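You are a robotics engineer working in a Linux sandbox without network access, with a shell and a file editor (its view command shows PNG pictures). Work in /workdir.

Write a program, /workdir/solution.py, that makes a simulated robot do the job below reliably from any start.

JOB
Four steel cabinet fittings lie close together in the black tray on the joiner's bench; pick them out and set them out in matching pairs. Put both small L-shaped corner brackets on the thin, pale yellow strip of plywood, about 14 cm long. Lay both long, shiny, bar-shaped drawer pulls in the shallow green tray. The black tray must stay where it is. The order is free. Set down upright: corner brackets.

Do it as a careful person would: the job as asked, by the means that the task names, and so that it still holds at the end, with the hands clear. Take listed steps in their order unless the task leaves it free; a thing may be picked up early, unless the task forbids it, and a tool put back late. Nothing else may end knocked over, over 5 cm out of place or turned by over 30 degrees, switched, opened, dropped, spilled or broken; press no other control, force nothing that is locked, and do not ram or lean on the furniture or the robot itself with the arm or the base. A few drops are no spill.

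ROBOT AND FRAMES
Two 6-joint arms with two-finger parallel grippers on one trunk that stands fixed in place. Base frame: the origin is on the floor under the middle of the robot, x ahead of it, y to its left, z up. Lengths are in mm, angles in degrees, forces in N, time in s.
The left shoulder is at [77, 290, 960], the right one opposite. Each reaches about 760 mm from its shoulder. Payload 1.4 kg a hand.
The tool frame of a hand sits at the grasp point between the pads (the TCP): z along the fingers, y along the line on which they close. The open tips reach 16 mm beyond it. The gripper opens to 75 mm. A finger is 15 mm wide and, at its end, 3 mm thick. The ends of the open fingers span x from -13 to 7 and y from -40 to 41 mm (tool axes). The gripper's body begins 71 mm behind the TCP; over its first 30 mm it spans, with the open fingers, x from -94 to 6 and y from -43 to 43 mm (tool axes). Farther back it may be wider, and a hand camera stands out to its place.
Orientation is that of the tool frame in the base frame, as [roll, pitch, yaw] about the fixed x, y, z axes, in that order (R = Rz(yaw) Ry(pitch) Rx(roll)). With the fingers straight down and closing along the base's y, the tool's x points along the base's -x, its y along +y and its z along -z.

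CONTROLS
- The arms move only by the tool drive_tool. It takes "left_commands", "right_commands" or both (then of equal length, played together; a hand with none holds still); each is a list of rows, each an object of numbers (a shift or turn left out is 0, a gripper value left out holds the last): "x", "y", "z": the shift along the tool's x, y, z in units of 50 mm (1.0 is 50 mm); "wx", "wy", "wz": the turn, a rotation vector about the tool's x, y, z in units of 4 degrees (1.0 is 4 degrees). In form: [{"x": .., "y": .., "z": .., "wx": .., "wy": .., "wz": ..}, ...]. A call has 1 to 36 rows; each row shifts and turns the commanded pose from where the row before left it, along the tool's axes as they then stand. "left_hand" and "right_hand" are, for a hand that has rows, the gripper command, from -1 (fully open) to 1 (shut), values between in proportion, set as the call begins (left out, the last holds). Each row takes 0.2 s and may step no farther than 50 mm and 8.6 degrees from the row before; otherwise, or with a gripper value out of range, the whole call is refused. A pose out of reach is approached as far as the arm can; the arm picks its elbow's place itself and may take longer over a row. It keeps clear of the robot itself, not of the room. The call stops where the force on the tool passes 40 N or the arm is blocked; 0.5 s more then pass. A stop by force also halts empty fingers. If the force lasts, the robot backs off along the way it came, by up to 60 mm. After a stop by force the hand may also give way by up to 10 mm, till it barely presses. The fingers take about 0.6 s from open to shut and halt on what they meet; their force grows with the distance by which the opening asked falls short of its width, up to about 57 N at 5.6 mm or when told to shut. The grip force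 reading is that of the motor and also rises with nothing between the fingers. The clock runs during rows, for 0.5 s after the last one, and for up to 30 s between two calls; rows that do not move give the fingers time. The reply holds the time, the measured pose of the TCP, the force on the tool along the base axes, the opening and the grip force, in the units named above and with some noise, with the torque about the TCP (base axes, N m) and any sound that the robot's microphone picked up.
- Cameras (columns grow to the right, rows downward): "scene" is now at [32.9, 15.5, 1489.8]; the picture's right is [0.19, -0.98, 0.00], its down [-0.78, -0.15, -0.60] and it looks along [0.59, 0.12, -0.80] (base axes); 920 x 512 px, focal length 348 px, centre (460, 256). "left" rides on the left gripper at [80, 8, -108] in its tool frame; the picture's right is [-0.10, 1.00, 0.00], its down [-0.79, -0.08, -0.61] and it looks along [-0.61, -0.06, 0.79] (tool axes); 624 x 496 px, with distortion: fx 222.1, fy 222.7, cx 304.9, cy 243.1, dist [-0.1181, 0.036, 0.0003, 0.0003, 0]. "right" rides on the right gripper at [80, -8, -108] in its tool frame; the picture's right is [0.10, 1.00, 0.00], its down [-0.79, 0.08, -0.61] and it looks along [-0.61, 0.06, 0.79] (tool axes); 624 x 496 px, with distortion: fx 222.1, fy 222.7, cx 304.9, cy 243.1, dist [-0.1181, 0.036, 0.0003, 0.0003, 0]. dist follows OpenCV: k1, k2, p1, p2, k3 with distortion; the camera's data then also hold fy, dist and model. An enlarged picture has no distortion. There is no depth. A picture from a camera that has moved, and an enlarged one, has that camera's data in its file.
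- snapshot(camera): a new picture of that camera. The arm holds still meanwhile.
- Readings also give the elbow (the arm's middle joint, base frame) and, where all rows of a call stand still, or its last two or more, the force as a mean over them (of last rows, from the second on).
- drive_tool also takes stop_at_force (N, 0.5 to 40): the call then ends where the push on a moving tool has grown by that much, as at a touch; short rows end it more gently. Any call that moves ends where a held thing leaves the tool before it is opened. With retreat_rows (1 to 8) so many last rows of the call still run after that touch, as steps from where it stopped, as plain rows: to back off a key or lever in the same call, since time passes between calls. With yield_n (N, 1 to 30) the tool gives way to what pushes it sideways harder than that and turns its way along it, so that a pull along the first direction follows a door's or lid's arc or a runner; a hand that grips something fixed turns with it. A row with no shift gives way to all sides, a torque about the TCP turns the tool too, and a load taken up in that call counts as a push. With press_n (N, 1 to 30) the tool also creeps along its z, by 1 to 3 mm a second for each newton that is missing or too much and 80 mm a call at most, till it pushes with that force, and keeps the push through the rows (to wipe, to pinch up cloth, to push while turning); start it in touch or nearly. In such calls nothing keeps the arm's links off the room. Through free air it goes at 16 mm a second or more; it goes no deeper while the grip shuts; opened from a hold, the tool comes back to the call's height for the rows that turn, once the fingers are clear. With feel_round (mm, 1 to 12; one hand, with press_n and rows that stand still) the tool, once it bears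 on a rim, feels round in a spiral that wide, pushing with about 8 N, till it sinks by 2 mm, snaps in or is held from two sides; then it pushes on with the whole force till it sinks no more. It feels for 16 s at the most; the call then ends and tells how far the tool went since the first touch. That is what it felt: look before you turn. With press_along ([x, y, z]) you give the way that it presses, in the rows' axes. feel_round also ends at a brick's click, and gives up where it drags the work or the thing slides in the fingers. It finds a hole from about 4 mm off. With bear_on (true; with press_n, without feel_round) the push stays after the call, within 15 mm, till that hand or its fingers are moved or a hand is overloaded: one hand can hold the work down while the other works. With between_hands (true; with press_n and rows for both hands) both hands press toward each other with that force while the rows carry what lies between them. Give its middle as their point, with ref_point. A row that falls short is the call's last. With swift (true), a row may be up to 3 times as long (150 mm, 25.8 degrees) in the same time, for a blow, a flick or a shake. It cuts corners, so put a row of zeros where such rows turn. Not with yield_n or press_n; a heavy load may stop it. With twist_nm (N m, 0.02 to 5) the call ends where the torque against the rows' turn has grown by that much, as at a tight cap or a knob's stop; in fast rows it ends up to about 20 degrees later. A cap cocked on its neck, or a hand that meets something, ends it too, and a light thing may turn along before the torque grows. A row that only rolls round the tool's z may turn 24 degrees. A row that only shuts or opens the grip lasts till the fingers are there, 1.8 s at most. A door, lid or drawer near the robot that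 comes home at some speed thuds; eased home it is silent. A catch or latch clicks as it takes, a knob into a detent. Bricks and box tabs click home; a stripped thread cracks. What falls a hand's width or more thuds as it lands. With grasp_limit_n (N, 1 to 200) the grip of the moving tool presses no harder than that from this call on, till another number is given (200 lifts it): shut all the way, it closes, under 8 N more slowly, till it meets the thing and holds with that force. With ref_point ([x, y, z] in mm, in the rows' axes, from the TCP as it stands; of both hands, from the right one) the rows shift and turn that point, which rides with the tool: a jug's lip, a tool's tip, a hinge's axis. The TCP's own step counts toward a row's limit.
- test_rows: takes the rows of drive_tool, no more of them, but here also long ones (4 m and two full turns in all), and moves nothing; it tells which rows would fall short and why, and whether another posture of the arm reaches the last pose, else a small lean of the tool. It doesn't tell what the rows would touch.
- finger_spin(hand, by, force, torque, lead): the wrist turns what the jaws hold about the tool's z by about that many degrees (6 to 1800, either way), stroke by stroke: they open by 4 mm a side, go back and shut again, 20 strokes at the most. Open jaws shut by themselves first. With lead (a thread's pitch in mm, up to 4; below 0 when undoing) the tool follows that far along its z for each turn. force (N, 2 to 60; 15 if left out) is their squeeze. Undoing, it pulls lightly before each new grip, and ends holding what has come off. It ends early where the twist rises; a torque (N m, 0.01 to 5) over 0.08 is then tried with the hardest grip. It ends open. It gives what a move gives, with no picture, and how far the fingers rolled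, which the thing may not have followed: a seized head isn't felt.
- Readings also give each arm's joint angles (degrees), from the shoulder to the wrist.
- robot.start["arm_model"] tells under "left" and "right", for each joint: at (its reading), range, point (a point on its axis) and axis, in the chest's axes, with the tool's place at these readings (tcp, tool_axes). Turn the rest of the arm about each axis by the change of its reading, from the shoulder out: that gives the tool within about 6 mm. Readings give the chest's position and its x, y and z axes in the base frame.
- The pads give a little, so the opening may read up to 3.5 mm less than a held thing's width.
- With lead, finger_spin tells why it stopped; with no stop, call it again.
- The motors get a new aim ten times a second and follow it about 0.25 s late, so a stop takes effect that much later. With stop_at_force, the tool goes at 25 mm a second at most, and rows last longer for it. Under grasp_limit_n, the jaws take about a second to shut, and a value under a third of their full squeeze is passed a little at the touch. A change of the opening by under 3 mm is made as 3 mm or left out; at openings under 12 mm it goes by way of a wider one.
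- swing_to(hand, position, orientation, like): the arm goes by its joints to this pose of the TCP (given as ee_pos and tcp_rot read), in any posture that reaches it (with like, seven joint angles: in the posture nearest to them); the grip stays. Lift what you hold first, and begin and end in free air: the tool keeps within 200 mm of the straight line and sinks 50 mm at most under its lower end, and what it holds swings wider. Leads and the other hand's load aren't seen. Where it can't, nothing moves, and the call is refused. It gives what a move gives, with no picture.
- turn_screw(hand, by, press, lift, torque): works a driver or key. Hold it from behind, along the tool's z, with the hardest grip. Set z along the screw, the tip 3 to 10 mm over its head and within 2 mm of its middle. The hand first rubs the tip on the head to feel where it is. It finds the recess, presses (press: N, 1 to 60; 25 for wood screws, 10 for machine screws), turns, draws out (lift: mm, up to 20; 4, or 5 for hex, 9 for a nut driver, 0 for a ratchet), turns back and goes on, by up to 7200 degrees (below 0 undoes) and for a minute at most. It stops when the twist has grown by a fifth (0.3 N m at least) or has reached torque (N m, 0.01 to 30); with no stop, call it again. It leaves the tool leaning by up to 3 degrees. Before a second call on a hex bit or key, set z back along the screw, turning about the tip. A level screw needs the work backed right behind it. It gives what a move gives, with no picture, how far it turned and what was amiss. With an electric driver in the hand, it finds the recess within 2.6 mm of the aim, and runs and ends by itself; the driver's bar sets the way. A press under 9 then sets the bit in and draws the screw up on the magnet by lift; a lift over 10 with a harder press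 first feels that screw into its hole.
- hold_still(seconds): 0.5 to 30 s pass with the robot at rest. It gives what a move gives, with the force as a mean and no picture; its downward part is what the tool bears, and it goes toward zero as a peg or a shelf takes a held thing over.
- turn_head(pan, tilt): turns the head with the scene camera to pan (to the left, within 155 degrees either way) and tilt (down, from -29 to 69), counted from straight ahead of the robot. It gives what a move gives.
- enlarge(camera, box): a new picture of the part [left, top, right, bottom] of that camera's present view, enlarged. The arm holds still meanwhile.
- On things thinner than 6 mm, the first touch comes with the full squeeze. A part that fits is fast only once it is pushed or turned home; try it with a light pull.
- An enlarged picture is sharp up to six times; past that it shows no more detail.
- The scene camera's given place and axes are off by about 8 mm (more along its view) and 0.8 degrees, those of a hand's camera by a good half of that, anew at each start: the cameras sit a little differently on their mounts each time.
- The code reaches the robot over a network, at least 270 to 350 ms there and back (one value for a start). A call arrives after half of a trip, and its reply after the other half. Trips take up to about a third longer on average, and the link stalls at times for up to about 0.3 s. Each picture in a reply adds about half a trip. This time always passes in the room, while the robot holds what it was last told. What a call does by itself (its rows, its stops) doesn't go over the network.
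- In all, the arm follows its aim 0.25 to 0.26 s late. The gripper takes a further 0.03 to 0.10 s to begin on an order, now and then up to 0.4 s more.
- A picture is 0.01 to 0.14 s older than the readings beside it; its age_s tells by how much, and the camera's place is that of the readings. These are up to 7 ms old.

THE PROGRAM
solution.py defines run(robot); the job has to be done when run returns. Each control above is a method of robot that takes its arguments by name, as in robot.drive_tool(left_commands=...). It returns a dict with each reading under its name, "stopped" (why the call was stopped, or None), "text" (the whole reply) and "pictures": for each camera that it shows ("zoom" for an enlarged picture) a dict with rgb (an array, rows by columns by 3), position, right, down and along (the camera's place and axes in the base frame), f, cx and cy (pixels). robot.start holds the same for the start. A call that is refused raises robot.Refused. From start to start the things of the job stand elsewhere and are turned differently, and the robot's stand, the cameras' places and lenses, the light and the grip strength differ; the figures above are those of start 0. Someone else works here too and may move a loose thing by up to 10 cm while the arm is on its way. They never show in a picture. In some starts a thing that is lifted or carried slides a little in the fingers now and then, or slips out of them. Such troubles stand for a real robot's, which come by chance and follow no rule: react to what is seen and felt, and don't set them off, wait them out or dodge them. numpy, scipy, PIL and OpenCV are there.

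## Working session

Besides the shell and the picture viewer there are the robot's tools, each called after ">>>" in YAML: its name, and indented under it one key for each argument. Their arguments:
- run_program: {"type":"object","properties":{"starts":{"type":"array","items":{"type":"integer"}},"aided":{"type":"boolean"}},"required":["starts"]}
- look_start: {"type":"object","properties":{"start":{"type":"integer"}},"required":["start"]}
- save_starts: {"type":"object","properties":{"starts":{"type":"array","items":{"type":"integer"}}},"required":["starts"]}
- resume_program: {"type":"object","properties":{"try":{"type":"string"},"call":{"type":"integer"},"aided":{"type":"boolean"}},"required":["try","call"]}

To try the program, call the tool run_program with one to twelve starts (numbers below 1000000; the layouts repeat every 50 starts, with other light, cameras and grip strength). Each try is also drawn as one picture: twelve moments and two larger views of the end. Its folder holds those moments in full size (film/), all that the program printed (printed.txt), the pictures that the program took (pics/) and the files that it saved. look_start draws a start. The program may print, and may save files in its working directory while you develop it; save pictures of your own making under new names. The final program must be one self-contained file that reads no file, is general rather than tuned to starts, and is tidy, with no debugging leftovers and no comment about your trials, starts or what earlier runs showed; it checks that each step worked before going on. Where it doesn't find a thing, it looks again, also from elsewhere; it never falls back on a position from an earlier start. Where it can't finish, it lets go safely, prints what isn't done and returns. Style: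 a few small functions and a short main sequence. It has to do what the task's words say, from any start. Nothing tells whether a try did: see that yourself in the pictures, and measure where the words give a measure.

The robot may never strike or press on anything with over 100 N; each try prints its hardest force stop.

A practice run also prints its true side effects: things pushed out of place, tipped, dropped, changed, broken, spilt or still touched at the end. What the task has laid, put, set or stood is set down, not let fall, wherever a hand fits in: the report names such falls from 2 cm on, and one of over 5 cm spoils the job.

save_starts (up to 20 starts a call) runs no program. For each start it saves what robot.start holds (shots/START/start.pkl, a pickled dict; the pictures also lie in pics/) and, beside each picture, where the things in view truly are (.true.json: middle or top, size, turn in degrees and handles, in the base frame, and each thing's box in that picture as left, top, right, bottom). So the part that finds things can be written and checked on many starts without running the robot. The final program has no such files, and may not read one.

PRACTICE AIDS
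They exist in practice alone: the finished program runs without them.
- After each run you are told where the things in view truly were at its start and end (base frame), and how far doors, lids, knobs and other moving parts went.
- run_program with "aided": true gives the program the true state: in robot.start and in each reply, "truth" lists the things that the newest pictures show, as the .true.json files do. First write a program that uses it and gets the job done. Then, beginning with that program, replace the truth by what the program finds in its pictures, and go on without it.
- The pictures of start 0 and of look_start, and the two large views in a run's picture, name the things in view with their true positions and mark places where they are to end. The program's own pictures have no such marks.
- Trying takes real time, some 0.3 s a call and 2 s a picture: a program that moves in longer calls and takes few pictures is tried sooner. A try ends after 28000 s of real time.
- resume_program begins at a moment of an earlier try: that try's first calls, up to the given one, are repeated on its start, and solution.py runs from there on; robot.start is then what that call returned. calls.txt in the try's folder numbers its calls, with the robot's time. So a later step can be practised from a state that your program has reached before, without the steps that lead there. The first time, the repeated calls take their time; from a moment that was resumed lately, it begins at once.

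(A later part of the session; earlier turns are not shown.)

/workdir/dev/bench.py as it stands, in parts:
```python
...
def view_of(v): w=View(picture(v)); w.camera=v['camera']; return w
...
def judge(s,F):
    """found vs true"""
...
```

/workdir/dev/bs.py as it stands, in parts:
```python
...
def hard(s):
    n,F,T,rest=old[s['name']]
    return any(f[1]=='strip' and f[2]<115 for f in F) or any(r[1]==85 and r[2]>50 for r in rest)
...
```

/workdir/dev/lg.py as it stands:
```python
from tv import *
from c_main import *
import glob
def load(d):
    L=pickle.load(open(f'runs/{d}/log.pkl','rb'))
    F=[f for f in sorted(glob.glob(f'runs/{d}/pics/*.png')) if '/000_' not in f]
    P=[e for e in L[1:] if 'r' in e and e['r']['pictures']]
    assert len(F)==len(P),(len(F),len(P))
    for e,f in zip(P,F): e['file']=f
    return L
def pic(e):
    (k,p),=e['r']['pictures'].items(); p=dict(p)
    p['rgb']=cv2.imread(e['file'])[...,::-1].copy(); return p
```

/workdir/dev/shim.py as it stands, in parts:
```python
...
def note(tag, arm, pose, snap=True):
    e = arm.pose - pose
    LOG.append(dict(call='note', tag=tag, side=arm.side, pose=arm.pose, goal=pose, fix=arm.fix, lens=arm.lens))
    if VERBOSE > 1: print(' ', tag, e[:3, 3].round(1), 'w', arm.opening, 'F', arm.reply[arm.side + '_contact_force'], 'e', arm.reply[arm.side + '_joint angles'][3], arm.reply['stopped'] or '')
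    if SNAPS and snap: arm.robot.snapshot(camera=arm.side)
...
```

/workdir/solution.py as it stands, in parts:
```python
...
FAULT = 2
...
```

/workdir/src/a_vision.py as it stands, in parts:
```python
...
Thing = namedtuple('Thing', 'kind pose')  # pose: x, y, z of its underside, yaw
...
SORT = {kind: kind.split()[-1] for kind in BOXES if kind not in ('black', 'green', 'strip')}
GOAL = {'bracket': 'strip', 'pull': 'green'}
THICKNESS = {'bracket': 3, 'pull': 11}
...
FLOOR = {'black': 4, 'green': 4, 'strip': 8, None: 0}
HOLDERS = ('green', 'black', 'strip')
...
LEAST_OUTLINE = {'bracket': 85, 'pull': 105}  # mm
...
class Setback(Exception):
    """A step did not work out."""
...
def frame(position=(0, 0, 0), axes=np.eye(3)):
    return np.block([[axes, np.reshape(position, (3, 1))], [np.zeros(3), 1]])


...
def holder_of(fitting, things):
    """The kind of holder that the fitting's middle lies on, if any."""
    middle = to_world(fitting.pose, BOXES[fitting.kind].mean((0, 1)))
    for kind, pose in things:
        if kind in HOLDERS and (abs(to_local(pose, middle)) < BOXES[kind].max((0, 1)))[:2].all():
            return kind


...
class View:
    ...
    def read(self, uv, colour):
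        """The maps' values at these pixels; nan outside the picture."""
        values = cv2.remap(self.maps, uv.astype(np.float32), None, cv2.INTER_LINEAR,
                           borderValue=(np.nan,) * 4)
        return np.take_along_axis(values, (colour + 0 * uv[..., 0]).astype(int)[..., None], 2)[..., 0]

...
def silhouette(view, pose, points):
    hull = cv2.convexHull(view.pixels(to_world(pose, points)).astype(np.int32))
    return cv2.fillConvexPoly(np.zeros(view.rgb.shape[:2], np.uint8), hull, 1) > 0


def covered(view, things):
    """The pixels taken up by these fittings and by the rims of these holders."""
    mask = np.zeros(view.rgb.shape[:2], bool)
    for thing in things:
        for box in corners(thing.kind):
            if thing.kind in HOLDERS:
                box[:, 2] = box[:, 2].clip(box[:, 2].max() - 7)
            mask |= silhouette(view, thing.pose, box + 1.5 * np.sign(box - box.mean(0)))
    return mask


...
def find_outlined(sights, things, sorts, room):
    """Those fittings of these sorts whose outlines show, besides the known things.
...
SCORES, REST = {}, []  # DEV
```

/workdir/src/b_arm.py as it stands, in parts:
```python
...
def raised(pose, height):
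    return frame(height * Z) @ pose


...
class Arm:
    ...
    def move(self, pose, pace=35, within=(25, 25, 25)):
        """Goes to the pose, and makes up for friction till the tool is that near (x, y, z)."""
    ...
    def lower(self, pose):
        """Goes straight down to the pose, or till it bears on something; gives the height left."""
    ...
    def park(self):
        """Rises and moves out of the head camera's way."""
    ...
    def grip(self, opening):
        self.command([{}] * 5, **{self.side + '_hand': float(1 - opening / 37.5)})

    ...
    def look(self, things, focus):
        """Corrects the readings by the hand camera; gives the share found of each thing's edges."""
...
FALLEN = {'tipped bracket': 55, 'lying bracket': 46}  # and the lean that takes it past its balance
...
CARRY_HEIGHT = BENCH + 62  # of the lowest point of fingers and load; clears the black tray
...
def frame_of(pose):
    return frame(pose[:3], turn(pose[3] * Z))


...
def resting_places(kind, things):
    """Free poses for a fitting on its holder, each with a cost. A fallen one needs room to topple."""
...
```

```bash
cd /workdir && cat src/b_arm.py && cat src/c_main.py
```

```text
from a_vision import *  # DEV


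# ---------------------------------------------------------------- arms

DOWN = np.diag([-1., 1., -1.])
PARKED = {'left': frame((300, 400, 1000), DOWN), 'right': frame((300, -400, 1000), DOWN)}
GRIPPER_IN_PICTURE = np.array([(260, 200), (350, 200), (520, 496), (90, 496)])
LEAST_ELBOW = 28  # the arm is at full stretch not far below this
MOST_ROLL = 95
PLAY = 2.0  # how far the arm trails its command when it turns from sinking to rising


def raised(pose, height):
    return frame(height * Z) @ pose


def rows_between(start, goal, pace):
    """Rows for drive_tool along the straight way, at most pace mm each, and one to settle."""
    step = np.linalg.inv(start) @ goal
    shift, rotvec = step[:3, 3], Rotation.from_matrix(step[:3, :3]).as_rotvec(degrees=True)
    n = min(int(max(np.linalg.norm(shift) / pace, np.linalg.norm(rotvec) * 5 / pace)) + 1, 34)
    return [dict(zip(('x', 'y', 'z', 'wx', 'wy', 'wz'),
                     [*(shift @ turn(rotvec * i / n) / n / 50).tolist(), *(rotvec / n / 4).tolist()]))
            for i in range(n)] + [{}]


class Arm:
    """One arm, commanded in the frame of the map. Its readings are corrected by looking."""

    def __init__(self, robot, side):
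        self.robot, self.side, self.reply = robot, side, robot.start
        self.fix = np.eye(4)  # from the tool as it is read to the tool as it is
        self.mount = np.linalg.inv(self.reading) @ View(robot.start['pictures'][side]).camera
        self.lens = self.mount  # the hand camera's true mount, once it is measured
        self.load = None  # the fitting held, as it lay before
        self.hold = None  # the tool's pose in that fitting's frame

    @property
    def reading(self):
        axes = Rotation.from_euler('xyz', self.reply[self.side + '_tcp_rot'], degrees=True)
        return frame(self.reply[self.side + '_ee_pos'], axes.as_matrix())

    @property
    def pose(self):
        return self.reading @ self.fix

    @property
    def opening(self):
        return self.reply[self.side + '_grip_width']

    def postures(self, poses):
        """The six joint angles for each of the poses, and by how much they fall short of it."""
        model = self.robot.start['arm_model'][self.side]
        chest = frame(self.reply['chest position'], np.transpose(self.reply['chest axes']))
        goals = np.linalg.inv(chest) @ poses @ np.linalg.inv(self.fix)
        at, axis, point, limits = (np.delete(model[key], 2, 0) for key in ('at', 'axis', 'point', 'range'))
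        low, high = limits[:, 0] + 5, limits[:, 1] - 5
        low[2], low[5], high[5] = LEAST_ELBOW, -MOST_ROLL, MOST_ROLL
        angles = np.tile([15., 45, 60, 50, 90, 0], (len(poses), 1))
        for _ in range(20):
            axes, origin, joints = np.eye(3), np.zeros((len(poses), 3)), []
            for j in range(6):
                a, o = axes @ axis[j] + 0 * origin, axes @ point[j] + origin
                swing = turn(a * (angles[:, j] - at[j])[:, None])
                axes, origin = swing @ axes, np.einsum('nij,nj->ni', swing, origin - o) + o
                joints.append((a, o))
            tcp, tool = axes @ model['tcp'] + origin, np.transpose(model['tool_axes'])
            twist = Rotation.from_matrix(goals[:, :3, :3] @ (axes @ tool).transpose(0, 2, 1))
            miss = np.c_[goals[:, :3, 3] - tcp, 200 * twist.as_rotvec()]
            slope = np.stack([np.c_[np.cross(a, tcp - o), 200 * a] for a, o in joints], 1)
            step = np.linalg.solve(slope @ slope.transpose(0, 2, 1) + 50 * np.eye(6), slope @ miss[..., None])
            angles = (angles + np.degrees(step[..., 0]).clip(-20, 20)).clip(low, high)
        return angles, np.linalg.norm(miss, axis=1)

    def command(self, rows, **options):
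        """Runs the rows and checks that the load is still held; tells why they were stopped."""
        try:
            self.reply = self.robot.drive_tool(**{self.side + '_commands': rows}, **options)
        except self.robot.Refused as refusal:
            raise Setback(f'a move was refused: {refusal}') from refusal
        if self.load and self.opening < .4 * THICKNESS[SORT[self.load.kind]]:
            lost, self.load = self.load, None
            raise Setback(f'the {lost.kind} has slipped out')
        return self.reply['stopped']

    def drive(self, pose, pace=35, **options):
        """One straight move; tells why it was stopped, if it was."""
        return self.command(rows_between(self.reading, pose @ np.linalg.inv(self.fix), pace), **options)

    def move(self, pose, pace=35, within=(25, 25, 25)):
        """Goes to the pose, and makes up for friction till the tool is that near (x, y, z)."""
        for _ in range(6):
            stopped = self.drive(pose, pace)
            if stopped:
                raise Setback(f'the {self.side} arm was stopped: {stopped}')
            miss = abs(self.pose - pose)[:3]
            if (miss[:, 3] < within).all():
                break
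        if (miss[:, 3] - within).max() > 6 or miss[:, :3].max() > .2:
            raise Setback(f'the {self.side} arm did not get where it was sent')

    def take_up(self, angle):
        """Raises the command about the shoulder, within the joints' play: the tool hardly moves."""
        pivot = 60 * Z + self.reply['chest position'] + self.robot.start['arm_model'][self.side]['point'][1]
        axis = np.cross(self.pose[:3, 3] - pivot, Z)
        self.drive(frame(pivot, turn(angle * axis / np.linalg.norm(axis))) @ frame(-pivot) @ self.pose, 12)

    def lower(self, pose):
        """Goes straight down to the pose, or till it bears on something; gives the height left."""
        for _ in range(8):
            before, left = self.pose, (self.pose - pose)[2, 3]
            goal = raised(pose, max(left - 16, 0)) if left > 7 else raised(before, -left - 1)
            self.drive(goal, 6, stop_at_force=18)
            push = self.reply[self.side + '_contact_force'][2]
            if push > 5:
                self.drive(raised(self.pose, min(2 * (push - 3), 15)), 8)
            if push > 4.5 or push > 2.3 and (before - self.pose)[2, 3] < min(left / 2, 4):
                break
            if (self.pose - pose)[2, 3] < 1.5:
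                break
        self.take_up(PLAY * .4)
        return (self.pose - pose)[2, 3]

    def lift(self, height):
        """Rises straight up, in small steps at first."""
        start = self.pose
        self.take_up(PLAY * .6)
        for share in (.15, .4):
            self.move(raised(start, height * share), 8)
        self.move(raised(start, height), 10, within=(25, 25, 6))

    def park(self):
        """Rises and moves out of the head camera's way."""
        if abs(self.reading - PARKED[self.side])[:3, 3].max() > 30:
            if self.pose[2, 3] < BENCH + 75:
                self.lift(BENCH + 90 - self.pose[2, 3])
            self.fix = np.eye(4)
            if self.pose[2, 3] < BENCH + 150:
                self.move(raised(self.pose, 30) @ frame(-30 * Z))
            self.move(PARKED[self.side])

    def grip(self, opening):
        self.command([{}] * 5, **{self.side + '_hand': float(1 - opening / 37.5)})

    def measure_lens(self):
        """Finds the hand camera's true mount from where it sees the open fingers.

        The fingers stay dark in every picture, while each part of the ground is bright in some.
        """
        self.grip(75)
        pictures = []
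        for share in (.35, .65, 1):
            self.move(frame(PARKED[self.side][:3, 3] * (1, share, 1), DOWN))
            pictures.append(self.robot.enlarge(camera=self.side, box=[210, 160, 400, 310])['pictures']['zoom'])
        view = View({**pictures[0], 'rgb': np.max([picture['rgb'] for picture in pictures], 0)})
        view.camera, fingers = self.mount, [Thing('fingers', np.zeros(4))]
        find_camera(view, fingers, (5, .15), view.eye)
        share = refine(view, fingers, (0, 0), (5, .15), view.eye)[1][0]
        share > .7 or print('lens', share.round(2), (view.eye - self.mount[:3, 3]).round(1))  # DEV
        if share > .6:
            self.lens = frame(view.eye, self.mount[:3, :3])

    def look(self, things, focus):
        """Corrects the readings by the hand camera; gives the share found of each thing's edges."""
        view = View(self.robot.snapshot(camera=self.side)['pictures'][self.side], GRIPPER_IN_PICTURE)
        pivot, fits = self.pose[:3, 3], []
        trust = np.array([np.hypot(*(thing.pose[:2] - focus[:2])) / 120 + .4 for thing in things])
        weight = [(thing.kind in HOLDERS) + .3 for thing in things] / trust
        for searches in ((), ((4, 1),), ((8, 2), (4, 1)), ((13, 3), (5, 1.5))):
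            view.camera = self.pose @ self.lens
            for slack in searches:
                find_camera(view, things, slack, pivot)
            shares = refine(view, things, np.outer(trust, (1, .4)), (4, 1.5), pivot)[1]
            fits.append((shares, view.camera))
        shares, camera = max(fits, key=lambda fit: fit[0] @ weight)
        FITS[:] = fits  # DEV
        self.fix = np.linalg.inv(self.reading) @ camera @ np.linalg.inv(self.lens)
        return shares

    def sees_screw(self):
        """Whether the held bracket's flat leg shows the screw head, a spot unlike the steel round it."""
        view = View(self.robot.enlarge(camera=self.side, box=[195, 110, 415, 285])['pictures']['zoom'])
        view.camera = self.hold @ self.lens
        x, y = np.mgrid[-11:11:.25, 17:37:.25]
        leg = cv2.blur(view.read(view.pixels(np.dstack([x, y, 3 + 0 * x])), np.array(DARK)), (5, 5))
        middle, sides = leg[:, 20:-20], np.sort([leg[:, :-40], leg[:, 40:]], 0)
        spot = abs(middle - middle.clip(*sides)).max()
        print('screw %.2f' % spot, end=' ')  # DEV
        return spot > .15
FITS = []  # DEV


# ---------------------------------------------------------------- planning

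FALLEN = {'tipped bracket': 55, 'lying bracket': 46}  # and the lean that takes it past its balance
ROCK = {'bracket': 14, 'pull': 7}
CARRY_HEIGHT = BENCH + 62  # of the lowest point of fingers and load; clears the black tray

Grasp = namedtuple('Grasp', 'cost pick hold opening')


def hand_points(opening):
    """Points on the outside of the fingers, the gripper's body and its camera (tool axes)."""
    z = np.arange(16, -56, -4.)
    flank = opening / 2 + np.interp(z, (-55, -22, -8, 16), (22, 11, 6.3, 2.7))
    fingers = [np.c_[x + 0 * z, side * y + 0 * z, z] for side in (-1, 1)
               for x, y in ((7, flank), (7, opening / 2), (z - 20, opening / 2 + 3))]
    rest = [*product((6, 30), (-43, 0, 43), (-101,)), *product((6,), (-43, 0, 43), (-71,)),
            *product((50, 70, 92), (-20, 0, 20), (-96, -120))]
    return np.vstack([*fingers, rest])


def clearance(poses, points, things):
    """For each pose, how near the points that ride on it come to the things."""
    world = points @ poses[:, :3, :3].transpose(0, 2, 1) + poses[:, None, :3, 3]
    least = np.where(points[:, 2] < -60, world[..., 2] - BENCH - 8, 99).min(1)
    for thing in things:
        local = to_local(thing.pose, world)
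        for low, high in BOXES[thing.kind] if thing.kind != 'strip' else ():
            gap = np.linalg.norm(np.maximum(np.maximum(low - local, local - high), 0), axis=2)
            least = np.minimum(least, gap.min(1))
    return least


def frame_of(pose):
    return frame(pose[:3], turn(pose[3] * Z))


def pinches(kind):
    """Ways to pinch a fitting: cost, the tool as it takes it, and the tool as it holds it.

    The tool tilts forward along the pinched part. To reach farther it may also lean across a
    bracket, which then swings into line with the pads.
    """
    top = BOXES[kind][0, 1, 2]
    tilts, leans, spots = {
        'bracket': (range(15, 46, 5), range(-24, 25, 4), ((0, top - 19), (5, top - 19), (5, top - 14))),
        'pull': (range(10, 47, 4), (0,), ((-3, .5), (-12, .5), (-21, .5)))}[SORT[kind]]
    for flip, tilt, lean, (rank, (along, height)) in product((0, 180), tilts, leans, enumerate(spots)):
        low_corner = frame((along, 0, height), turn(-tilt * Y) @ DOWN)
        hold = frame(axes=turn(flip * Z)) @ low_corner @ frame((-7, 0, -16))
        swing = frame((top - 7) * Z, turn(lean * X)) @ frame((7 - top) * Z)
        yield abs(tilt - 27) / 8 + abs(lean) / 4 + rank, swing @ hold, hold


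def resting_places(kind, things):
    """Free poses for a fitting on its holder, each with a cost. A fallen one needs room to topple."""
    holder = next(thing for thing in things if thing.kind == GOAL[SORT[kind]])
    body = np.array([p for box in BOXES[kind] for p in product(*np.linspace(*box, 4).T)])
    if kind in FALLEN:
        body = np.vstack([body, body * (1, -1.4, 1)])
    if SORT[kind] == 'bracket':
        spots = [(1.5 * (yaw % 180 == 0) + abs(abs(x) - 33) / 4,
                  (x, 0, 8) - 18.5 * (kind not in FALLEN) * turn(yaw * Z) @ Y, yaw)
                 for x, yaw in product((-46, -33, -16, 0, 16, 33, 46), range(0, 360, 90))]
    else:
        spots = [(abs(x) / 6 + (y < -30), turn(yaw * Z) @ (x, y, 4), yaw)
                 for x, y, yaw in product((-10, 0, 10), (-31, -27, 16), (0, 180))]
    others = [thing for thing in things if thing is not holder]
    for cost, point, yaw in spots:
        pose = np.r_[to_world(holder.pose, point), holder.pose[3] + yaw]
        room = clearance(frame_of(pose)[None], body, others)[0]
        yield cost + max(6 - room, 0) if room > 1.5 else np.inf, pose


def stretch(arm, poses):
    """What it costs the arm to reach each pose and the air above it; inf where it cannot."""
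    angles, short = arm.postures(raised(poses, 60))
    cost = np.maximum(45 - angles[:, 2], 0) / 6 + (angles[:, 5] / 60) ** 2 + short
    return np.where(short < 20, cost, np.inf)


def squeeze(room):
    """What it costs to have so little room to spare; inf where there is none."""
    return np.where(room > .5, np.maximum(10 - room, 0) ** 2 / 10, np.inf)


def best_places(arm, kind, holds, places, things, chosen=None):
    """For each hold, the cost of the best place to set the fitting down, and the tool's pose there.

    For a little more reach the tool may tilt farther, so that the fitting lands on one end.
    A fallen bracket is set on its edge, leaning so far that it will settle on the pinched leg.
    """
    rock = ROCK[SORT[kind]]
    rise = BOXES[kind][0, 1, 0] * np.sin(np.radians(rock))
    ways = (0, holds), (3, np.array([frame(rise * Z, turn(-rock * hold[:3, 1])) @ hold for hold in holds]))
    if kind in FALLEN:
        ways = (0, frame(Z, turn(FALLEN[kind] * X)) @ holds), (40, holds)
    costs, poses = map(np.array, zip(*[(cost + extra, frame_of(pose) @ tools)
                                       for cost, pose in places for extra, tools in ways]))
    flat, hand = poses.reshape(-1, 4, 4), hand_points(THICKNESS[SORT[kind]] + 10)
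    costs = costs[:, None] + (stretch(arm, flat) + squeeze(clearance(flat, hand, things))).reshape(len(costs), -1)
    if chosen is not None:
        costs += 5 * (abs(poses - chosen).max((2, 3)) > .1)
    return costs.min(0), poses[costs.argmin(0), range(len(holds))]


def best_grasp(arm, fitting, things):
    """The arm's best way to take the fitting so that it can also set it down."""
    others = [thing for thing in things if thing is not fitting]
    costs, picks, holds = map(np.array, zip(*pinches(fitting.kind)))
    picks, openings = frame_of(fitting.pose) @ picks, THICKNESS[SORT[fitting.kind]] + np.arange(4, 29, 2)
    room = np.transpose([clearance(picks, hand_points(opening), things) for opening in openings])
    costs = costs + stretch(arm, picks) + squeeze(room.max(1))
    if np.isfinite(costs).any():
        unique, index = np.unique(holds, axis=0, return_inverse=True)
        costs += best_places(arm, fitting.kind, unique, resting_places(fitting.kind, others), others)[0][index.ravel()]
    best = costs.argmin()
    return Grasp(costs[best], picks[best], holds[best], openings[room[best].argmax()])
from b_arm import *  # DEV


# ---------------------------------------------------------------- survey

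FITTINGS = ('pull', 'pull', 'bracket', 'bracket')
HEAD_POSES = ((0, 54), (-12, 58), (12, 50))  # pan and tilt; the next one after each setback
AROUND = (160, 160)  # half size of the area in which a stray fitting is sought
LEAST_SHARE = {'black': .45, 'green': .5, 'strip': .56}  # of a holder's edges, if it is in place


def head_view(robot, overview, middle, half=95):
    """An enlarged picture of an area of the bench, through the overview's camera."""
    area = product(*np.transpose([middle - half, middle + half]), (BENCH, BENCH + 45))
    uv = overview.pixels(np.array(list(area)))
    box = np.r_[uv.min(0).clip(0), np.minimum(uv.max(0), overview.rgb.shape[1::-1])]
    view = View(robot.enlarge(camera='scene', box=box.astype(int).tolist())['pictures']['zoom'])
    view.camera = overview.camera
    return view


def map_holders(robot, pan, tilt):
    """Finds the trays and the strip. Gives them, and an overview whose camera is fitted to them."""
    robot.turn_head(pan=pan, tilt=tilt)
    overview, holders = View(robot.snapshot(camera='scene')['pictures']['scene']), []
    low, high = np.reshape(WORK_AREA, (2, 2))
    wide = head_view(robot, overview, (low + high) / 2, (high - low) / 2)
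    for kind in HOLDERS:
        holders.append(find_holder(wide, kind, holders))
        holders, shares = refine(wide, holders, (30, 5), (14, .8), wide.eye)
        if shares[-1] < .5:
            raise Setback(f'the {kind} holder is not in sight')
    overview.camera = wide.camera
    return holders, overview


def missing(things, sorts=FITTINGS):
    """Those of the sorts of fittings that are not among the things."""
    return list((Counter(sorts) - Counter(SORT.get(thing.kind) for thing in things)).elements())


def find_fittings(views, holders, wanted):
    """Seeks the fittings on the strip, then in the trays, then round about. Gives all the things."""
    green, black, strip = sights = list(zip(views, holders))
    brackets, pulls = ([sort for sort in wanted if sort == name] for name in GOAL)
    things = holders + find_outlined([strip], holders, brackets, (85, 50)) + find_shining(*green, pulls)
    things += find_shining(*black, missing(things, wanted))
    return things + find_outlined(sights, things, missing(things, wanted), AROUND)


def survey(robot, arms, pan, tilt):
    """Parks the arms and maps the bench. Gives the holders, followed by the fittings."""
    for arm in arms:
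        arm.park()
    holders, overview = map_holders(robot, pan, tilt)
    views = [head_view(robot, overview, holder.pose[:2]) for holder in holders]
    holders = [refine(view, holders, (2, 1), (4, .2), view.eye)[0][i] for i, view in enumerate(views)]
    wanted = missing([arm.load for arm in arms if arm.load])
    things = find_fittings(views, holders, wanted)
    if missing(things, wanted) and all(holder_of(thing, holders) != 'black' for thing in things[3:]):
        spots = [Thing(None, holder.pose + shift) for holder in holders for shift in ((-110, 0, 0, 0), (110, 0, 0, 0))]
        sights = [(head_view(robot, overview, spot.pose[:2]), spot) for spot in spots]
        things += find_outlined(sights, things, missing(things, wanted), AROUND)
    return things


def settled(things, laid):
    """The fittings that have been set down in their place, and are seen to be there."""
    done = []
    for kind, pose in laid:
        there = [(-np.hypot(*(thing.pose - pose)[:2]), thing) for thing in without(things, done)
                 if SORT.get(thing.kind) == SORT[kind] and thing.kind not in FALLEN
                 and holder_of(thing, things) == GOAL[SORT[kind]]]
        if there:
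            done.append(highest(there)[1])
    return done


# ---------------------------------------------------------------- steps

FINGERTIPS = hand_points(0)[:1]


def above(pose, points, height):
    """The pose raised till the lowest of these points of the tool is at that height."""
    return raised(pose, height - (points @ pose[2, :3] + pose[2, 3]).min())


def check_sight(arm, things, fitting):
    """Looks at the fitting's place; its holder, or any if it has none, must be where it was."""
    shares, holder = arm.look(things, fitting.pose), holder_of(fitting, things)
    if not any(share > LEAST_SHARE[kind] for kind, share in zip(HOLDERS, shares) if holder in (kind, None)):
        raise Setback(f'the {holder or "nearest"} holder is not where it was')


def approach(arm, fitting, things):
    """Brings the open fingers over the fitting, looking twice on the way. Gives the grasp."""
    grasp = best_grasp(arm, fitting, things)
    if grasp.cost == np.inf:
        raise Setback(f'there is no way to take and place the {fitting.kind}')
    arm.move(above(grasp.pick, FINGERTIPS, CARRY_HEIGHT + 40) @ frame(-40 * Z))
    arm.move(above(grasp.pick, FINGERTIPS, CARRY_HEIGHT + 15) @ frame(-10 * Z), within=(6, 6, 10))
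    check_sight(arm, things, fitting)
    revised = best_grasp(arm, fitting, things)
    if revised.cost < np.inf:
        grasp = revised
    arm.grip(grasp.opening)
    arm.move(above(grasp.pick, FINGERTIPS, CARRY_HEIGHT), 15, within=(3, 3, 6))
    check_sight(arm, things, fitting)
    arm.move(above(grasp.pick, FINGERTIPS, CARRY_HEIGHT - 8), 10, within=(2, 2, 6))
    return grasp


def pick_up(arm, fitting, things):
    """Takes the fitting and lifts it clear."""
    grasp, thickness = approach(arm, fitting, things), THICKNESS[SORT[fitting.kind]]
    if arm.lower(grasp.pick) > 9:
        raise Setback(f'the fingers met something above the {fitting.kind}')
    note('down', arm, grasp.pick, False)  # DEV
    arm.grip(0)
    note('shut', arm, grasp.pick, False)  # DEV
    if not .4 * thickness < arm.opening < thickness + 2.5:
        arm.grip(grasp.opening)
        raise Setback(f'the fingers did not close on the {fitting.kind}')
    offset = to_local(fitting.pose, arm.pose[:3, 3]) - to_local(fitting.pose, grasp.pick[:3, 3])
    arm.load, arm.hold = fitting, frame(offset * (1, 0, 1)) @ grasp.hold
    arm.lift(CARRY_HEIGHT - fitting.pose[2])
    note('lifted', arm, grasp.pick)  # DEV
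    if fitting.kind == 'bracket' and not arm.sees_screw():
        arm.load = Thing('tipped bracket', fitting.pose)


def aim(arm, things, places, chosen=None):
    """The tool's pose for setting the load down at the best of the places, and the load there."""
    (cost,), (pose,) = best_places(arm, arm.load.kind, arm.hold[None], places, things, chosen)
    if cost == np.inf:
        raise Setback(f'there is no place for the {arm.load.kind}')
    rest = pose @ np.linalg.inv(arm.hold)
    return pose, Thing(arm.load.kind, np.r_[rest[:3, 3], np.degrees(np.arctan2(*rest[1::-1, 0]))])


def set_down(arm, things, places):
    """Carries the load to one of the places, lowers it till it rests, and lets go. Gives it."""
    load = (corners(arm.load.kind).reshape(-1, 3) - arm.hold[:3, 3]) @ arm.hold[:3, :3]
    pose, fitting = aim(arm, things, places)
    arm.move(above(pose, load, CARRY_HEIGHT + 5), 25, within=(8, 8, 10))
    check_sight(arm, things, fitting)
    pose, fitting = aim(arm, things, places, pose)
    arm.move(above(pose, load, CARRY_HEIGHT), 25, within=(8, 8, 10))
    arm.move(above(pose, load, BENCH + 45), 15, within=(3, 3, 6))
    check_sight(arm, things, fitting)
    arm.move(raised(pose, 30), 10, within=(2, 2, 6))
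    if arm.lower(pose) > 20 or abs(arm.pose - pose)[:2, 3].max() > 12:
        raise Setback(f'the {fitting.kind} did not come down on its place')
    note('placed', arm, pose, False)  # DEV
    arm.load = None
    arm.grip(THICKNESS[SORT[fitting.kind]] + 11)
    note('opened', arm, pose, False)  # DEV
    return fitting


def topple(arm, bracket):
    """Draws the fingers from under a bracket that leans on them."""
    start = arm.pose
    arm.move(start @ frame(-35 * Z), 6)
    note('toppled', arm, start)  # DEV


def next_job(arms, things, laid, tried):
    """The arm and the fitting that go together most easily, and have been tried least."""
    def effort(job):
        arm, fitting = job
        again = sum(arm is other and np.allclose(fitting.pose[:2], pose[:2], atol=15) for other, pose in tried)
        return best_grasp(arm, fitting, things).cost + 8 * again

    fittings = without(things[len(HOLDERS):], settled(things, laid))
    if not fittings:
        raise Setback('not all fittings are in sight')
    return min(product(arms, fittings), key=effort)


def move_one(arms, things, laid, tried):
    """Puts the fitting in hand, or else the next one, in its place; stands a fallen bracket up."""
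    arm = next((arm for arm in arms if arm.load), None)
    if not arm:
        arm, fitting = next_job(arms, things, laid, tried)
        print(arm.side[0], fitting.kind, len(things) - 3, end='; ')  # DEV
        tried.append((arm, fitting.pose))
        pick_up(arm, fitting, things)
        things = without(things, [fitting])
    fitting = set_down(arm, things, list(resting_places(arm.load.kind, things)))
    if fitting.kind in FALLEN:
        topple(arm, fitting)
    else:
        laid.append(fitting)


def give_up(arms, things, laid):
    """Puts back what is in hand, clears the hands away and tells what is left to do."""
    for arm in arms:
        with suppress(Setback):
            if arm.load:
                set_down(arm, things, [(0, arm.load.pose)])
        with suppress(Setback):
            arm.park()
    print('Not set down in its place:', ', '.join(missing(settled(things, laid))))


def run(robot):
    arms, things, laid, tried, setbacks = [Arm(robot, side) for side in PARKED], [], [], [], 0
    for arm in arms:
        with suppress(Setback):
            arm.measure_lens()
    while setbacks < 9 and len(tried) < 16:
        try:
            things = survey(robot, arms, *HEAD_POSES[setbacks % len(HEAD_POSES)])
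            if not missing(settled(things, laid)):
                print('done')  # DEV
                return
            move_one(arms, things, laid, tried)
        except Setback as setback:
            print(f'Setback: {setback}.')
            setbacks += 1
    give_up(arms, things, laid)
```

```bash
cd /workdir && cat dev/build.py dev/shim.py dev/bs.py dev/bench.py
```

```text
import sys,glob
opts=dict(VERBOSE=1,SNAPS=0,FAULT=0); opts.update({a.split('=')[0]:int(a.split('=')[1]) for a in sys.argv[1:] if '=' in a})
final='final' in sys.argv
out=''
for f in sorted(glob.glob('/workdir/src/*.py')):
    L=[l for l in open(f) if not (l.rstrip().endswith('# DEV') and (final or l.startswith('from ')))]
    out+=('\n\n' if out else '')+''.join(L).strip('\n')+'\n'
if not final: out+='\n'+''.join(f'{k} = {v}\n' for k,v in opts.items())+open('/workdir/dev/shim.py').read()
open('/workdir/solution.py','w').write(out); compile(out,'solution.py','exec'); print(out.count('\n'),'lines')
# ---- dev shim
import pickle, traceback, time as _time
LOG = []
TRUTH = {}
NAMES = {'screw tray': 'black', 'kit tray': 'green', 'plywood shim': 'strip', 'corner bracket': 'bracket', 'steel drawer pull': 'pull'}
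def _true_things(tr):
    out = []
    for t in tr:
        k = NAMES.get(t['name'])
        if not k: continue
        c = np.array(t.get('centre', t.get('top')), float); yaw = t['yaw']
        if k in COLOUR:
            if not any(o.kind == k for o in out): out.append(Thing(k, np.array([c[0], c[1], 800, yaw])))
        elif k == 'pull': out.append(Thing(k, np.r_[c + turn(yaw * Z) @ [0, -11.5, -5], yaw]))
        else: out.append(Thing(k, np.r_[c + turn(yaw * Z) @ [-18.5, 0, -20], yaw - 90]))
    return out
class Spy:
    def __init__(s, robot):
        s.robot, s.start, s.Refused, s.n = robot, robot.start, robot.Refused, 0
        s.keep('start', {}, robot.start)
    def keep(s, name, kw, r):
        q = dict(r); q['pictures'] = {k: {a: b for a, b in p.items() if a != 'rgb'} for k, p in r.get('pictures', {}).items()}
        LOG.append(dict(call=name, kw=kw, r=q, n=s.n)); s.n += 1
        if r.get('truth') and q['pictures']:
            TRUTH['now'] = _true_things(r['truth'])
            TRUTH.update({t.kind: t for t in TRUTH['now'] if t.kind in COLOUR})
            if name == 'enlarge' and kw['camera'] == 'scene' and kw['box'][2] - kw['box'][0] > 250: TRUTH['scene'] = TRUTH['now']
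    def __getattr__(s, name):
        def call(**kw):
            r = getattr(s.robot, name)(**kw); s.keep(name, kw, r); return r
        return call
def note(tag, arm, pose, snap=True):
    e = arm.pose - pose
    LOG.append(dict(call='note', tag=tag, side=arm.side, pose=arm.pose, goal=pose, fix=arm.fix, lens=arm.lens))
    if VERBOSE > 1: print(' ', tag, e[:3, 3].round(1), 'w', arm.opening, 'F', arm.reply[arm.side + '_contact_force'], 'e', arm.reply[arm.side + '_joint angles'][3], arm.reply['stopped'] or '')
    if SNAPS and snap: arm.robot.snapshot(camera=arm.side)
_look = Arm.look
def _spy_look(self, things, focus):
    before = self.pose; sh = _look(self, things, focus)
    LOG.append(dict(call='look', side=self.side, things=[tuple(t) for t in things], focus=focus, before=before, after=self.pose, fix=self.fix, lens=self.lens, shares=sh))
    if VERBOSE > 2: print('  look', (self.pose - before)[:3, 3].round(1), sh.round(2))
    return sh
Arm.look = _spy_look
_survey = survey
def survey(*a):
    th = _survey(*a); LOG.append(dict(call='survey', things=[tuple(t) for t in th])); return th
_ff = find_fittings
def find_fittings(views, holders, wanted):
    REST.clear(); T = _ff(views, holders, wanted)
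    LOG.append(dict(call='views', cameras=[v.camera for v in views], holders=[tuple(h) for h in holders], wanted=list(wanted), found=[(tuple(f), SCORES[id(f)][0]) for f in T[3:]], rest=list(REST)))
    for k, room, s in REST:
        if room > 100 or 60 < s < 105: print('(%s %d)' % (k, s), end=' ')
    return T
if FAULT in (1, 2, 3, 4):
    # opens the fingers once in mid-carry, to test the recovery. FAULT 1: any, 2: a bracket, 3: a pull; 4: puts one on the bench
    _set_down, _count = set_down, Counter()
    def set_down(arm, things, places):
        fit, hold = arm.load, arm.hold; _count[fit.kind] += 1
        rng = np.random.default_rng(int(abs(sum(arm.robot.start['left_ee_pos'])) * 10))
        kind = {2: 'bracket', 3: 'pull'}.get(FAULT, rng.choice(['bracket', 'pull']))
        if fit.kind == kind and _count[kind] == rng.integers(1, 3):
            if FAULT == 4:
                body = corners(kind).reshape(-1, 3); P = [fit.pose * (1, 1, 0, 1) + (*rng.uniform(-130, 130, 2), 800, rng.uniform(-50, 50)) for _ in range(300)]
                free = lambda p: all((abs(to_local(t.pose, to_world(p, body)))[:, :2] > BOXES[t.kind].max((0, 1))[:2] + 25).any(1).all() for t in things[:3])
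                _set_down(arm, things, [(0, p) for p in P if free(p) and 370 < p[0] < 640][:3]); raise Setback('[put on the bench]')
            _, (pose,) = best_places(arm, fit.kind, hold[None], places, things)
            share = max(rng.uniform(-.3, 1), .02); a = arm.pose; pose = raised(pose, a[2, 3] + 5 - pose[2, 3])
            mid = frame(a[:3, 3] + share * (pose - a)[:3, 3], turn(share * Rotation.from_matrix(pose[:3, :3] @ a[:3, :3].T).as_rotvec(degrees=True)) @ a[:3, :3])
            arm.move(mid, 25); print('[dropped at %.2f]' % share, end=' ')
            try: arm.command(rows_between(mid, mid @ frame(mid[:3, :3].T @ (pose - a)[:3, 3] * (45 if share > .1 else 3) / np.linalg.norm((pose - a)[:3, 3])), 25), **{arm.side + '_hand': float(1 - (THICKNESS[kind] + 10) / 37.5)})
            finally: arm.grip(0)
        return _set_down(arm, things, places)
if FAULT == 5:
    # takes one upright bracket for a tipped one, so that it is toppled and has to be stood up again
    _pick_up, _count = pick_up, Counter()
    def pick_up(arm, fitting, things):
        _pick_up(arm, fitting, things); _count[fitting.kind] += 1
        if fitting.kind == 'bracket' and _count['bracket'] == 1 + int(abs(sum(arm.robot.start['left_ee_pos'])) * 10) % 2:
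            arm.load = Thing('tipped bracket', fitting.pose); things = without(things, [fitting])
            topple(arm, set_down(arm, things, list(resting_places(arm.load.kind, things)))); raise Setback('[toppled]')
_run = run
def run(robot):
    t0 = _time.process_time()
    try: _run(Spy(robot))
    except Exception: print(traceback.format_exc()[-900:])
    finally:
        pickle.dump(LOG, open('log.pkl', 'wb')); print('cpu %.0f s' % (_time.process_time() - t0))
from bench import *
old={r[0]:r for r in pickle.load(open('dev/res.pkl','rb'))}
def work(s):
    vs=sorted(s['views'],key=lambda v:HOLDERS.index(v['holder'][0])); H=[Thing(*v['holder']) for v in vs]; A.REST.clear(); A.LEAST_OUTLINE['bracket']=60
    F=find_outlined([(view_of(vs[2]),H[2])],H,['bracket']*2,(85,50)); out,T=judge(s,F)
    miss=[t for t in T if t[0]=='bracket' and abs(t[1][2]-828)<1.5 and holder_of(Thing('strip',np.r_[t[1],0]),H)=='strip']
    return s['name'][4:],[(round(A.SCORES[id(f)][0]),e,t and t[3]) for f,e,t in out],[r[2] for r in A.REST if r[2]<60],miss
def hard(s):
    n,F,T,rest=old[s['name']]
    return any(f[1]=='strip' and f[2]<115 for f in F) or any(r[1]==85 and r[2]>50 for r in rest)
if __name__=='__main__':
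    R=Pool(2).map(work,[s for i,s in enumerate(S) if hard(s) or i%10==0],1); print(len(R))
    print('good',sorted((f[0],n) for n,F,_,_ in R for f in F if f[1]<6)[:10],np.median([f[0] for n,F,_,_ in R for f in F if f[1]<6]))
    print('bad',sorted((f[0],round(f[1]),f[2],n) for n,F,_,_ in R for f in F if f[1]>=6)[::-1][:10])
    print('rejected',sorted((x,n) for n,_,r,_ in R for x in r)[::-1][:8]); print('miss',[n for n,_,_,m in R if m])
from lg import *
import a_vision as A
from multiprocessing import Pool
S=pickle.load(open('dev/set.pkl','rb'))
def picture(v): p=dict(v['pic']); p['rgb']=cv2.imread(v['file'])[...,::-1].copy(); return p
def view_of(v): w=View(picture(v)); w.camera=v['camera']; return w
def middle(f): c=BOXES[f.kind]; return to_world(f.pose,(c.min((0,1))+c.max((0,1)))/2)
def judge(s,F):
    """found vs true"""
    T=list(s['truth']); out=[]
    for f in F:
        c=[t for t in T if t[0]==f.kind.split()[-1]]
        t=min(c,key=lambda t:np.linalg.norm(t[1]-middle(f))) if c else None
        e=np.linalg.norm(t[1]-middle(f)) if t else 99
        if e<25: T=[u for u in T if u is not t]
        out.append((f,e,t))
    return out,T
def work(s):
    vs=sorted(s['views'],key=lambda v:HOLDERS.index(v['holder'][0])); V=[view_of(v) for v in vs]; H=[Thing(*v['holder']) for v in vs]; A.REST.clear()
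    F=find_fittings(V,H,list(FITTINGS))[3:]; out,T=judge(s,F)
    return s['name'],[(f.kind,holder_of(f,H),A.SCORES[id(f)][0],e,t and t[3],f.pose) for f,e,t in out],T,[r for r in A.REST if r[2]<85]
def report(R):
    good={}
    for n,F,T,rest in R:
        for k,w,a,e,t,_ in F:
            if e<6: good.setdefault((k,w),[]).append(a)
        bad=['%s/%s a%.0f e%.0f t%s'%(k,w,a,e,t) for k,w,a,e,t,_ in F if e>=6 or ' ' in k]; miss=['MISS %s %s t%d'%(t[0][:3],t[1].round().astype(int).tolist(),t[3]) for t in T]
        if bad or miss: print(n[4:],*bad,*miss,*rest)
    print('rejected',sorted([(r[2],r[0],r[1],n[4:]) for n,F,T,rest in R for r in rest])[-5:])
    for k,a in good.items(): print(k,len(a),np.sort(a)[:8].round(),np.median(a).round())
if __name__=='__main__':
    t0=time.time(); names=open('dev/names.txt').read().split()
    R=Pool(2).map(work,[s for i,s in enumerate(S) if eval(sys.argv[1] if len(sys.argv)>1 else '1',dict(i=i,hard=s['name'][4:] in names,n=s['name'],k=int(s['name'].split(':')[1])))],1)
    pickle.dump(R,open('dev/res.pkl','wb')); report(R); print(len(R),round(time.time()-t0),'s')
```

```bash
cd /workdir && cat > dev/bs2.py <<'EOF'
from bs import *
cov0=A.covered
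def make(var):
    def covered(view, things):
        mask=cov0(view,[t for t in things if t.kind!='strip'])
        st=[t for t in things if t.kind=='strip'][0]
        sil=lambda x,y,zs: silhouette(view,st.pose,np.array(list(product((-x,x),(-y,y),zs)),float))
        if var=='top': mask|=sil(71.5,26.5,(8,))&~sil(68.5,23.5,(8,))
        if var=='G': mask|=sil(71.5,26.5,(0,8))&~sil(68.5,23.5,(8,))
        if var=='G1': mask|=sil(71,26,(0,8))&~sil(69,24,(8,))
        return mask
    return covered
def work2(a):
    var,s=a; A.covered=make(var)
    vs=sorted(s['views'],key=lambda v:HOLDERS.index(v['holder'][0])); H=[Thing(*v['holder']) for v in vs]; A.REST.clear(); A.LEAST_OUTLINE['bracket']=45
    F=find_outlined([(view_of(vs[2]),H[2])],H,['bracket']*2,(85,50)); out,T=judge(s,F)
    miss=[t for t in T if t[0]=='bracket' and abs(t[1][2]-828)<1.5 and holder_of(Thing('strip',np.r_[t[1],0]),H)=='strip']
    return s['name'][4:],[(round(A.SCORES[id(f)][0]),e,t and t[3]) for f,e,t in out],[r[2] for r in A.REST if r[2]<45],miss
if __name__=='__main__':
  for var in sys.argv[1:]:
    R=Pool(2).map(work2,[(var,s) for i,s in enumerate(S) if hard(s) or i%20==0],1); print('==',var,len(R))
    g=sorted((f[0],n) for n,F,_,_ in R for f in F if f[1]<6); print('good',[x[0] for x in g[:12]],g[0][1],np.median([x[0] for x in g]))
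    print('bad',sorted((f[0],round(f[1]),f[2],n) for n,F,_,_ in R for f in F if f[1]>=6)[::-1][:6])
    print('rejected',sorted(x for n,_,r,_ in R for x in r)[::-1][:8],'miss',[n for n,_,_,m in R if m],flush=True)
EOF
(cd /workdir && PYTHONPATH=dev timeout 1500 python3 dev/bs2.py top G1 > /tmp/bs2.txt 2>&1; cat /tmp/bs2.txt)
```

```text
Traceback (most recent call last):
  File "/workdir/dev/bs2.py", line 1, in <module>
    from bs import *
  File "/workdir/dev/bs.py", line 1, in <module>
    from bench import *
  File "/workdir/dev/bench.py", line 1, in <module>
    from lg import *
  File "/workdir/dev/lg.py", line 1, in <module>
    from tv import *
  File "/workdir/dev/tv.py", line 2, in <module>
    from a_vision import *
  File "/workdir/src/a_vision.py", line 12, in <module>
    import cv2
ModuleNotFoundError: No module named 'cv2'
```

```bash
cd /workdir && (timeout 570 python3 dev/bs2.py top G1 > /tmp/bs2.txt 2>&1; cat /tmp/bs2.txt)
```

```text
== top 53
good [99, 99, 101, 101, 102, 102, 103, 103, 103, 104, 107, 107] 155536:3 125.5
bad [(83, 24, 45, '700103:2'), (82, 24, 45, '700103:1')]
rejected [38, 33, 32, 31, 26, 21, 15, 15] miss []
== G1 53
good [99, 101, 103, 104, 104, 104, 105, 105, 106, 107, 107, 107] 155536:3 126.5
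bad [(82, 24, 45, '700103:1'), (81, 24, 45, '700103:2')]
rejected [35, 34, 30, 29, 28, 26, 25, 21] miss []
```

```bash
cd /workdir && rm -rf src_v4pre && cp -r src src_v4pre && python3 - <<'EOF'
import re
def sub(path, pairs):
    s=open(path).read()
    for a,b in pairs:
        assert s.count(a)==1,(path,a,s.count(a))
        s=s.replace(a,b)
    open(path,'w').write(s)
sub('src/a_vision.py',[
("box[:, 2] = box[:, 2].clip(box[:, 2].max() - 7)","box[:, 2] = box[:, 2].clip(max(box[:, 2].max() - 7, FLOOR[thing.kind]))"),
])
sub('src/b_arm.py',[
("""        try:
            self.reply = self.robot.drive_tool(**{self.side + '_commands': rows}, **options)
        except self.robot.Refused as refusal:
            raise Setback(f'a move was refused: {refusal}') from refusal
""","""        self.reply = self.robot.drive_tool(**{self.side + '_commands': rows}, **options)
"""),
("""    def measure_lens(self):""","""    def let_go(self):
        load, self.load = self.load, None
        self.grip(THICKNESS[SORT[load.kind]] + 11)

    def measure_lens(self):"""),
])
sub('src/c_main.py',[
("""    arm.load = None
    arm.grip(THICKNESS[SORT[fitting.kind]] + 11)
    note('opened', arm, pose, False)  # DEV
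    return fitting


def topple(arm, bracket):
    \"\"\"Draws the fingers from under a bracket that leans on them.\"\"\"
    start = arm.pose
    arm.move(start @ frame(-35 * Z), 6)
    note('toppled', arm, start)  # DEV
""","""    arm.let_go()
    note('opened', arm, pose, False)  # DEV
    if fitting.kind in FALLEN:
        arm.move(arm.pose @ frame(-35 * Z), 6)  # it leans on a finger, and settles as that is drawn out
    return fitting


def put_back(arm, things):
    \"\"\"Lowers the load where it was taken, till it bears on whatever is there, and lets go.\"\"\"
    pose = frame_of(arm.load.pose) @ arm.hold
    over = raised(pose, CARRY_HEIGHT - arm.load.pose[2])
    arm.move(raised(over, 15), 25)
    arm.look(things, arm.load.pose)
    arm.move(over, 15, within=(3, 3, 6))
    arm.lower(pose)
    arm.let_go()
"""),
("""    fitting = set_down(arm, things, list(resting_places(arm.load.kind, things)))
    if fitting.kind in FALLEN:
        topple(arm, fitting)
    else:
        laid.append(fitting)
""","""    back = 60, arm.load.pose  # for the other arm to take, if this one reaches no place
    fitting = set_down(arm, things, [*resting_places(arm.load.kind, things), back])
    if is_home(fitting, things):
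        laid.append(fitting)
"""),
("""def settled(things, laid):""","""def is_home(fitting, things):
    \"\"\"Whether the fitting is on its holder, and has not fallen over.\"\"\"
    return fitting.kind not in FALLEN and holder_of(fitting, things) == GOAL[SORT[fitting.kind]]


def settled(things, laid):"""),
("""                 if SORT.get(thing.kind) == SORT[kind] and thing.kind not in FALLEN
                 and holder_of(thing, things) == GOAL[SORT[kind]]]
""","""                 if SORT.get(thing.kind) == SORT[kind] and is_home(thing, things)]
"""),
("""        with suppress(Setback):
            if arm.load:
                set_down(arm, things, [(0, arm.load.pose)])
        with suppress(Setback):
            arm.park()
""","""        with suppress(Setback, arm.robot.Refused):
            if arm.load:
                put_back(arm, things)
        with suppress(Setback, arm.robot.Refused):
            arm.park()
"""),
("""        with suppress(Setback):
            arm.measure_lens()""","""        with suppress(Setback, robot.Refused):
            arm.measure_lens()"""),
("except Setback as setback:","except (Setback, robot.Refused) as setback:"),
])
sub('dev/shim.py',[
("topple(arm, set_down(arm, things, list(resting_places(arm.load.kind, things)))); raise","set_down(arm, things, list(resting_places(arm.load.kind, things))); raise"),
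("_run = run\n","""if FAULT == 6:
    # no place is ever reached for the second load: tests putting back and giving up
    _set_down, _count = set_down, Counter()
    def set_down(arm, things, places):
        _count['n'] += 1
        if _count['n'] == 1: print('[put back]'); return _set_down(arm, things, places[-1:])
        if _count['n'] > 2: raise Setback('[forced]')
        return _set_down(arm, things, places)
_run = run
"""),
])
EOF
python3 dev/build.py FAULT=2 && cat dev/ev.py | head -40
```

```text
1152 lines
# events of a run with the true fittings: RUN [last call]
from lg import *
TT=lambda r:' '.join(NAMES[t['name']][:3]+'%d,%d,%d/%d/%d'%(*t['centre'],t['yaw'],t['tilt']) for t in sorted(r.get('truth',[]),key=lambda t:t['name']) if NAMES.get(t['name']) in GOAL and 'centre' in t and t['name'].split()[-1].startswith(K))
L=load(sys.argv[1]); last=None; K=sys.argv[2] if len(sys.argv)>2 else ''
for e in L:
    if 'r' in e and e['r'].get('truth'): last=e
    if len(sys.argv)>3 and last['n']>int(sys.argv[3]): break
    if e['call']=='note' and e['tag'] not in('down','lifted'): print(last['n'],e['tag'],last['r'].get(e['side']+'_grip_width'),TT(last['r']))
    if e['call']=='survey': print(last['n'],'SURVEY',[(k[:6],p.round(0).astype(int).tolist()) for k,p in e['things'][3:] if (k=='pull' or 'post' in k)==(K=='p') or not K])
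```

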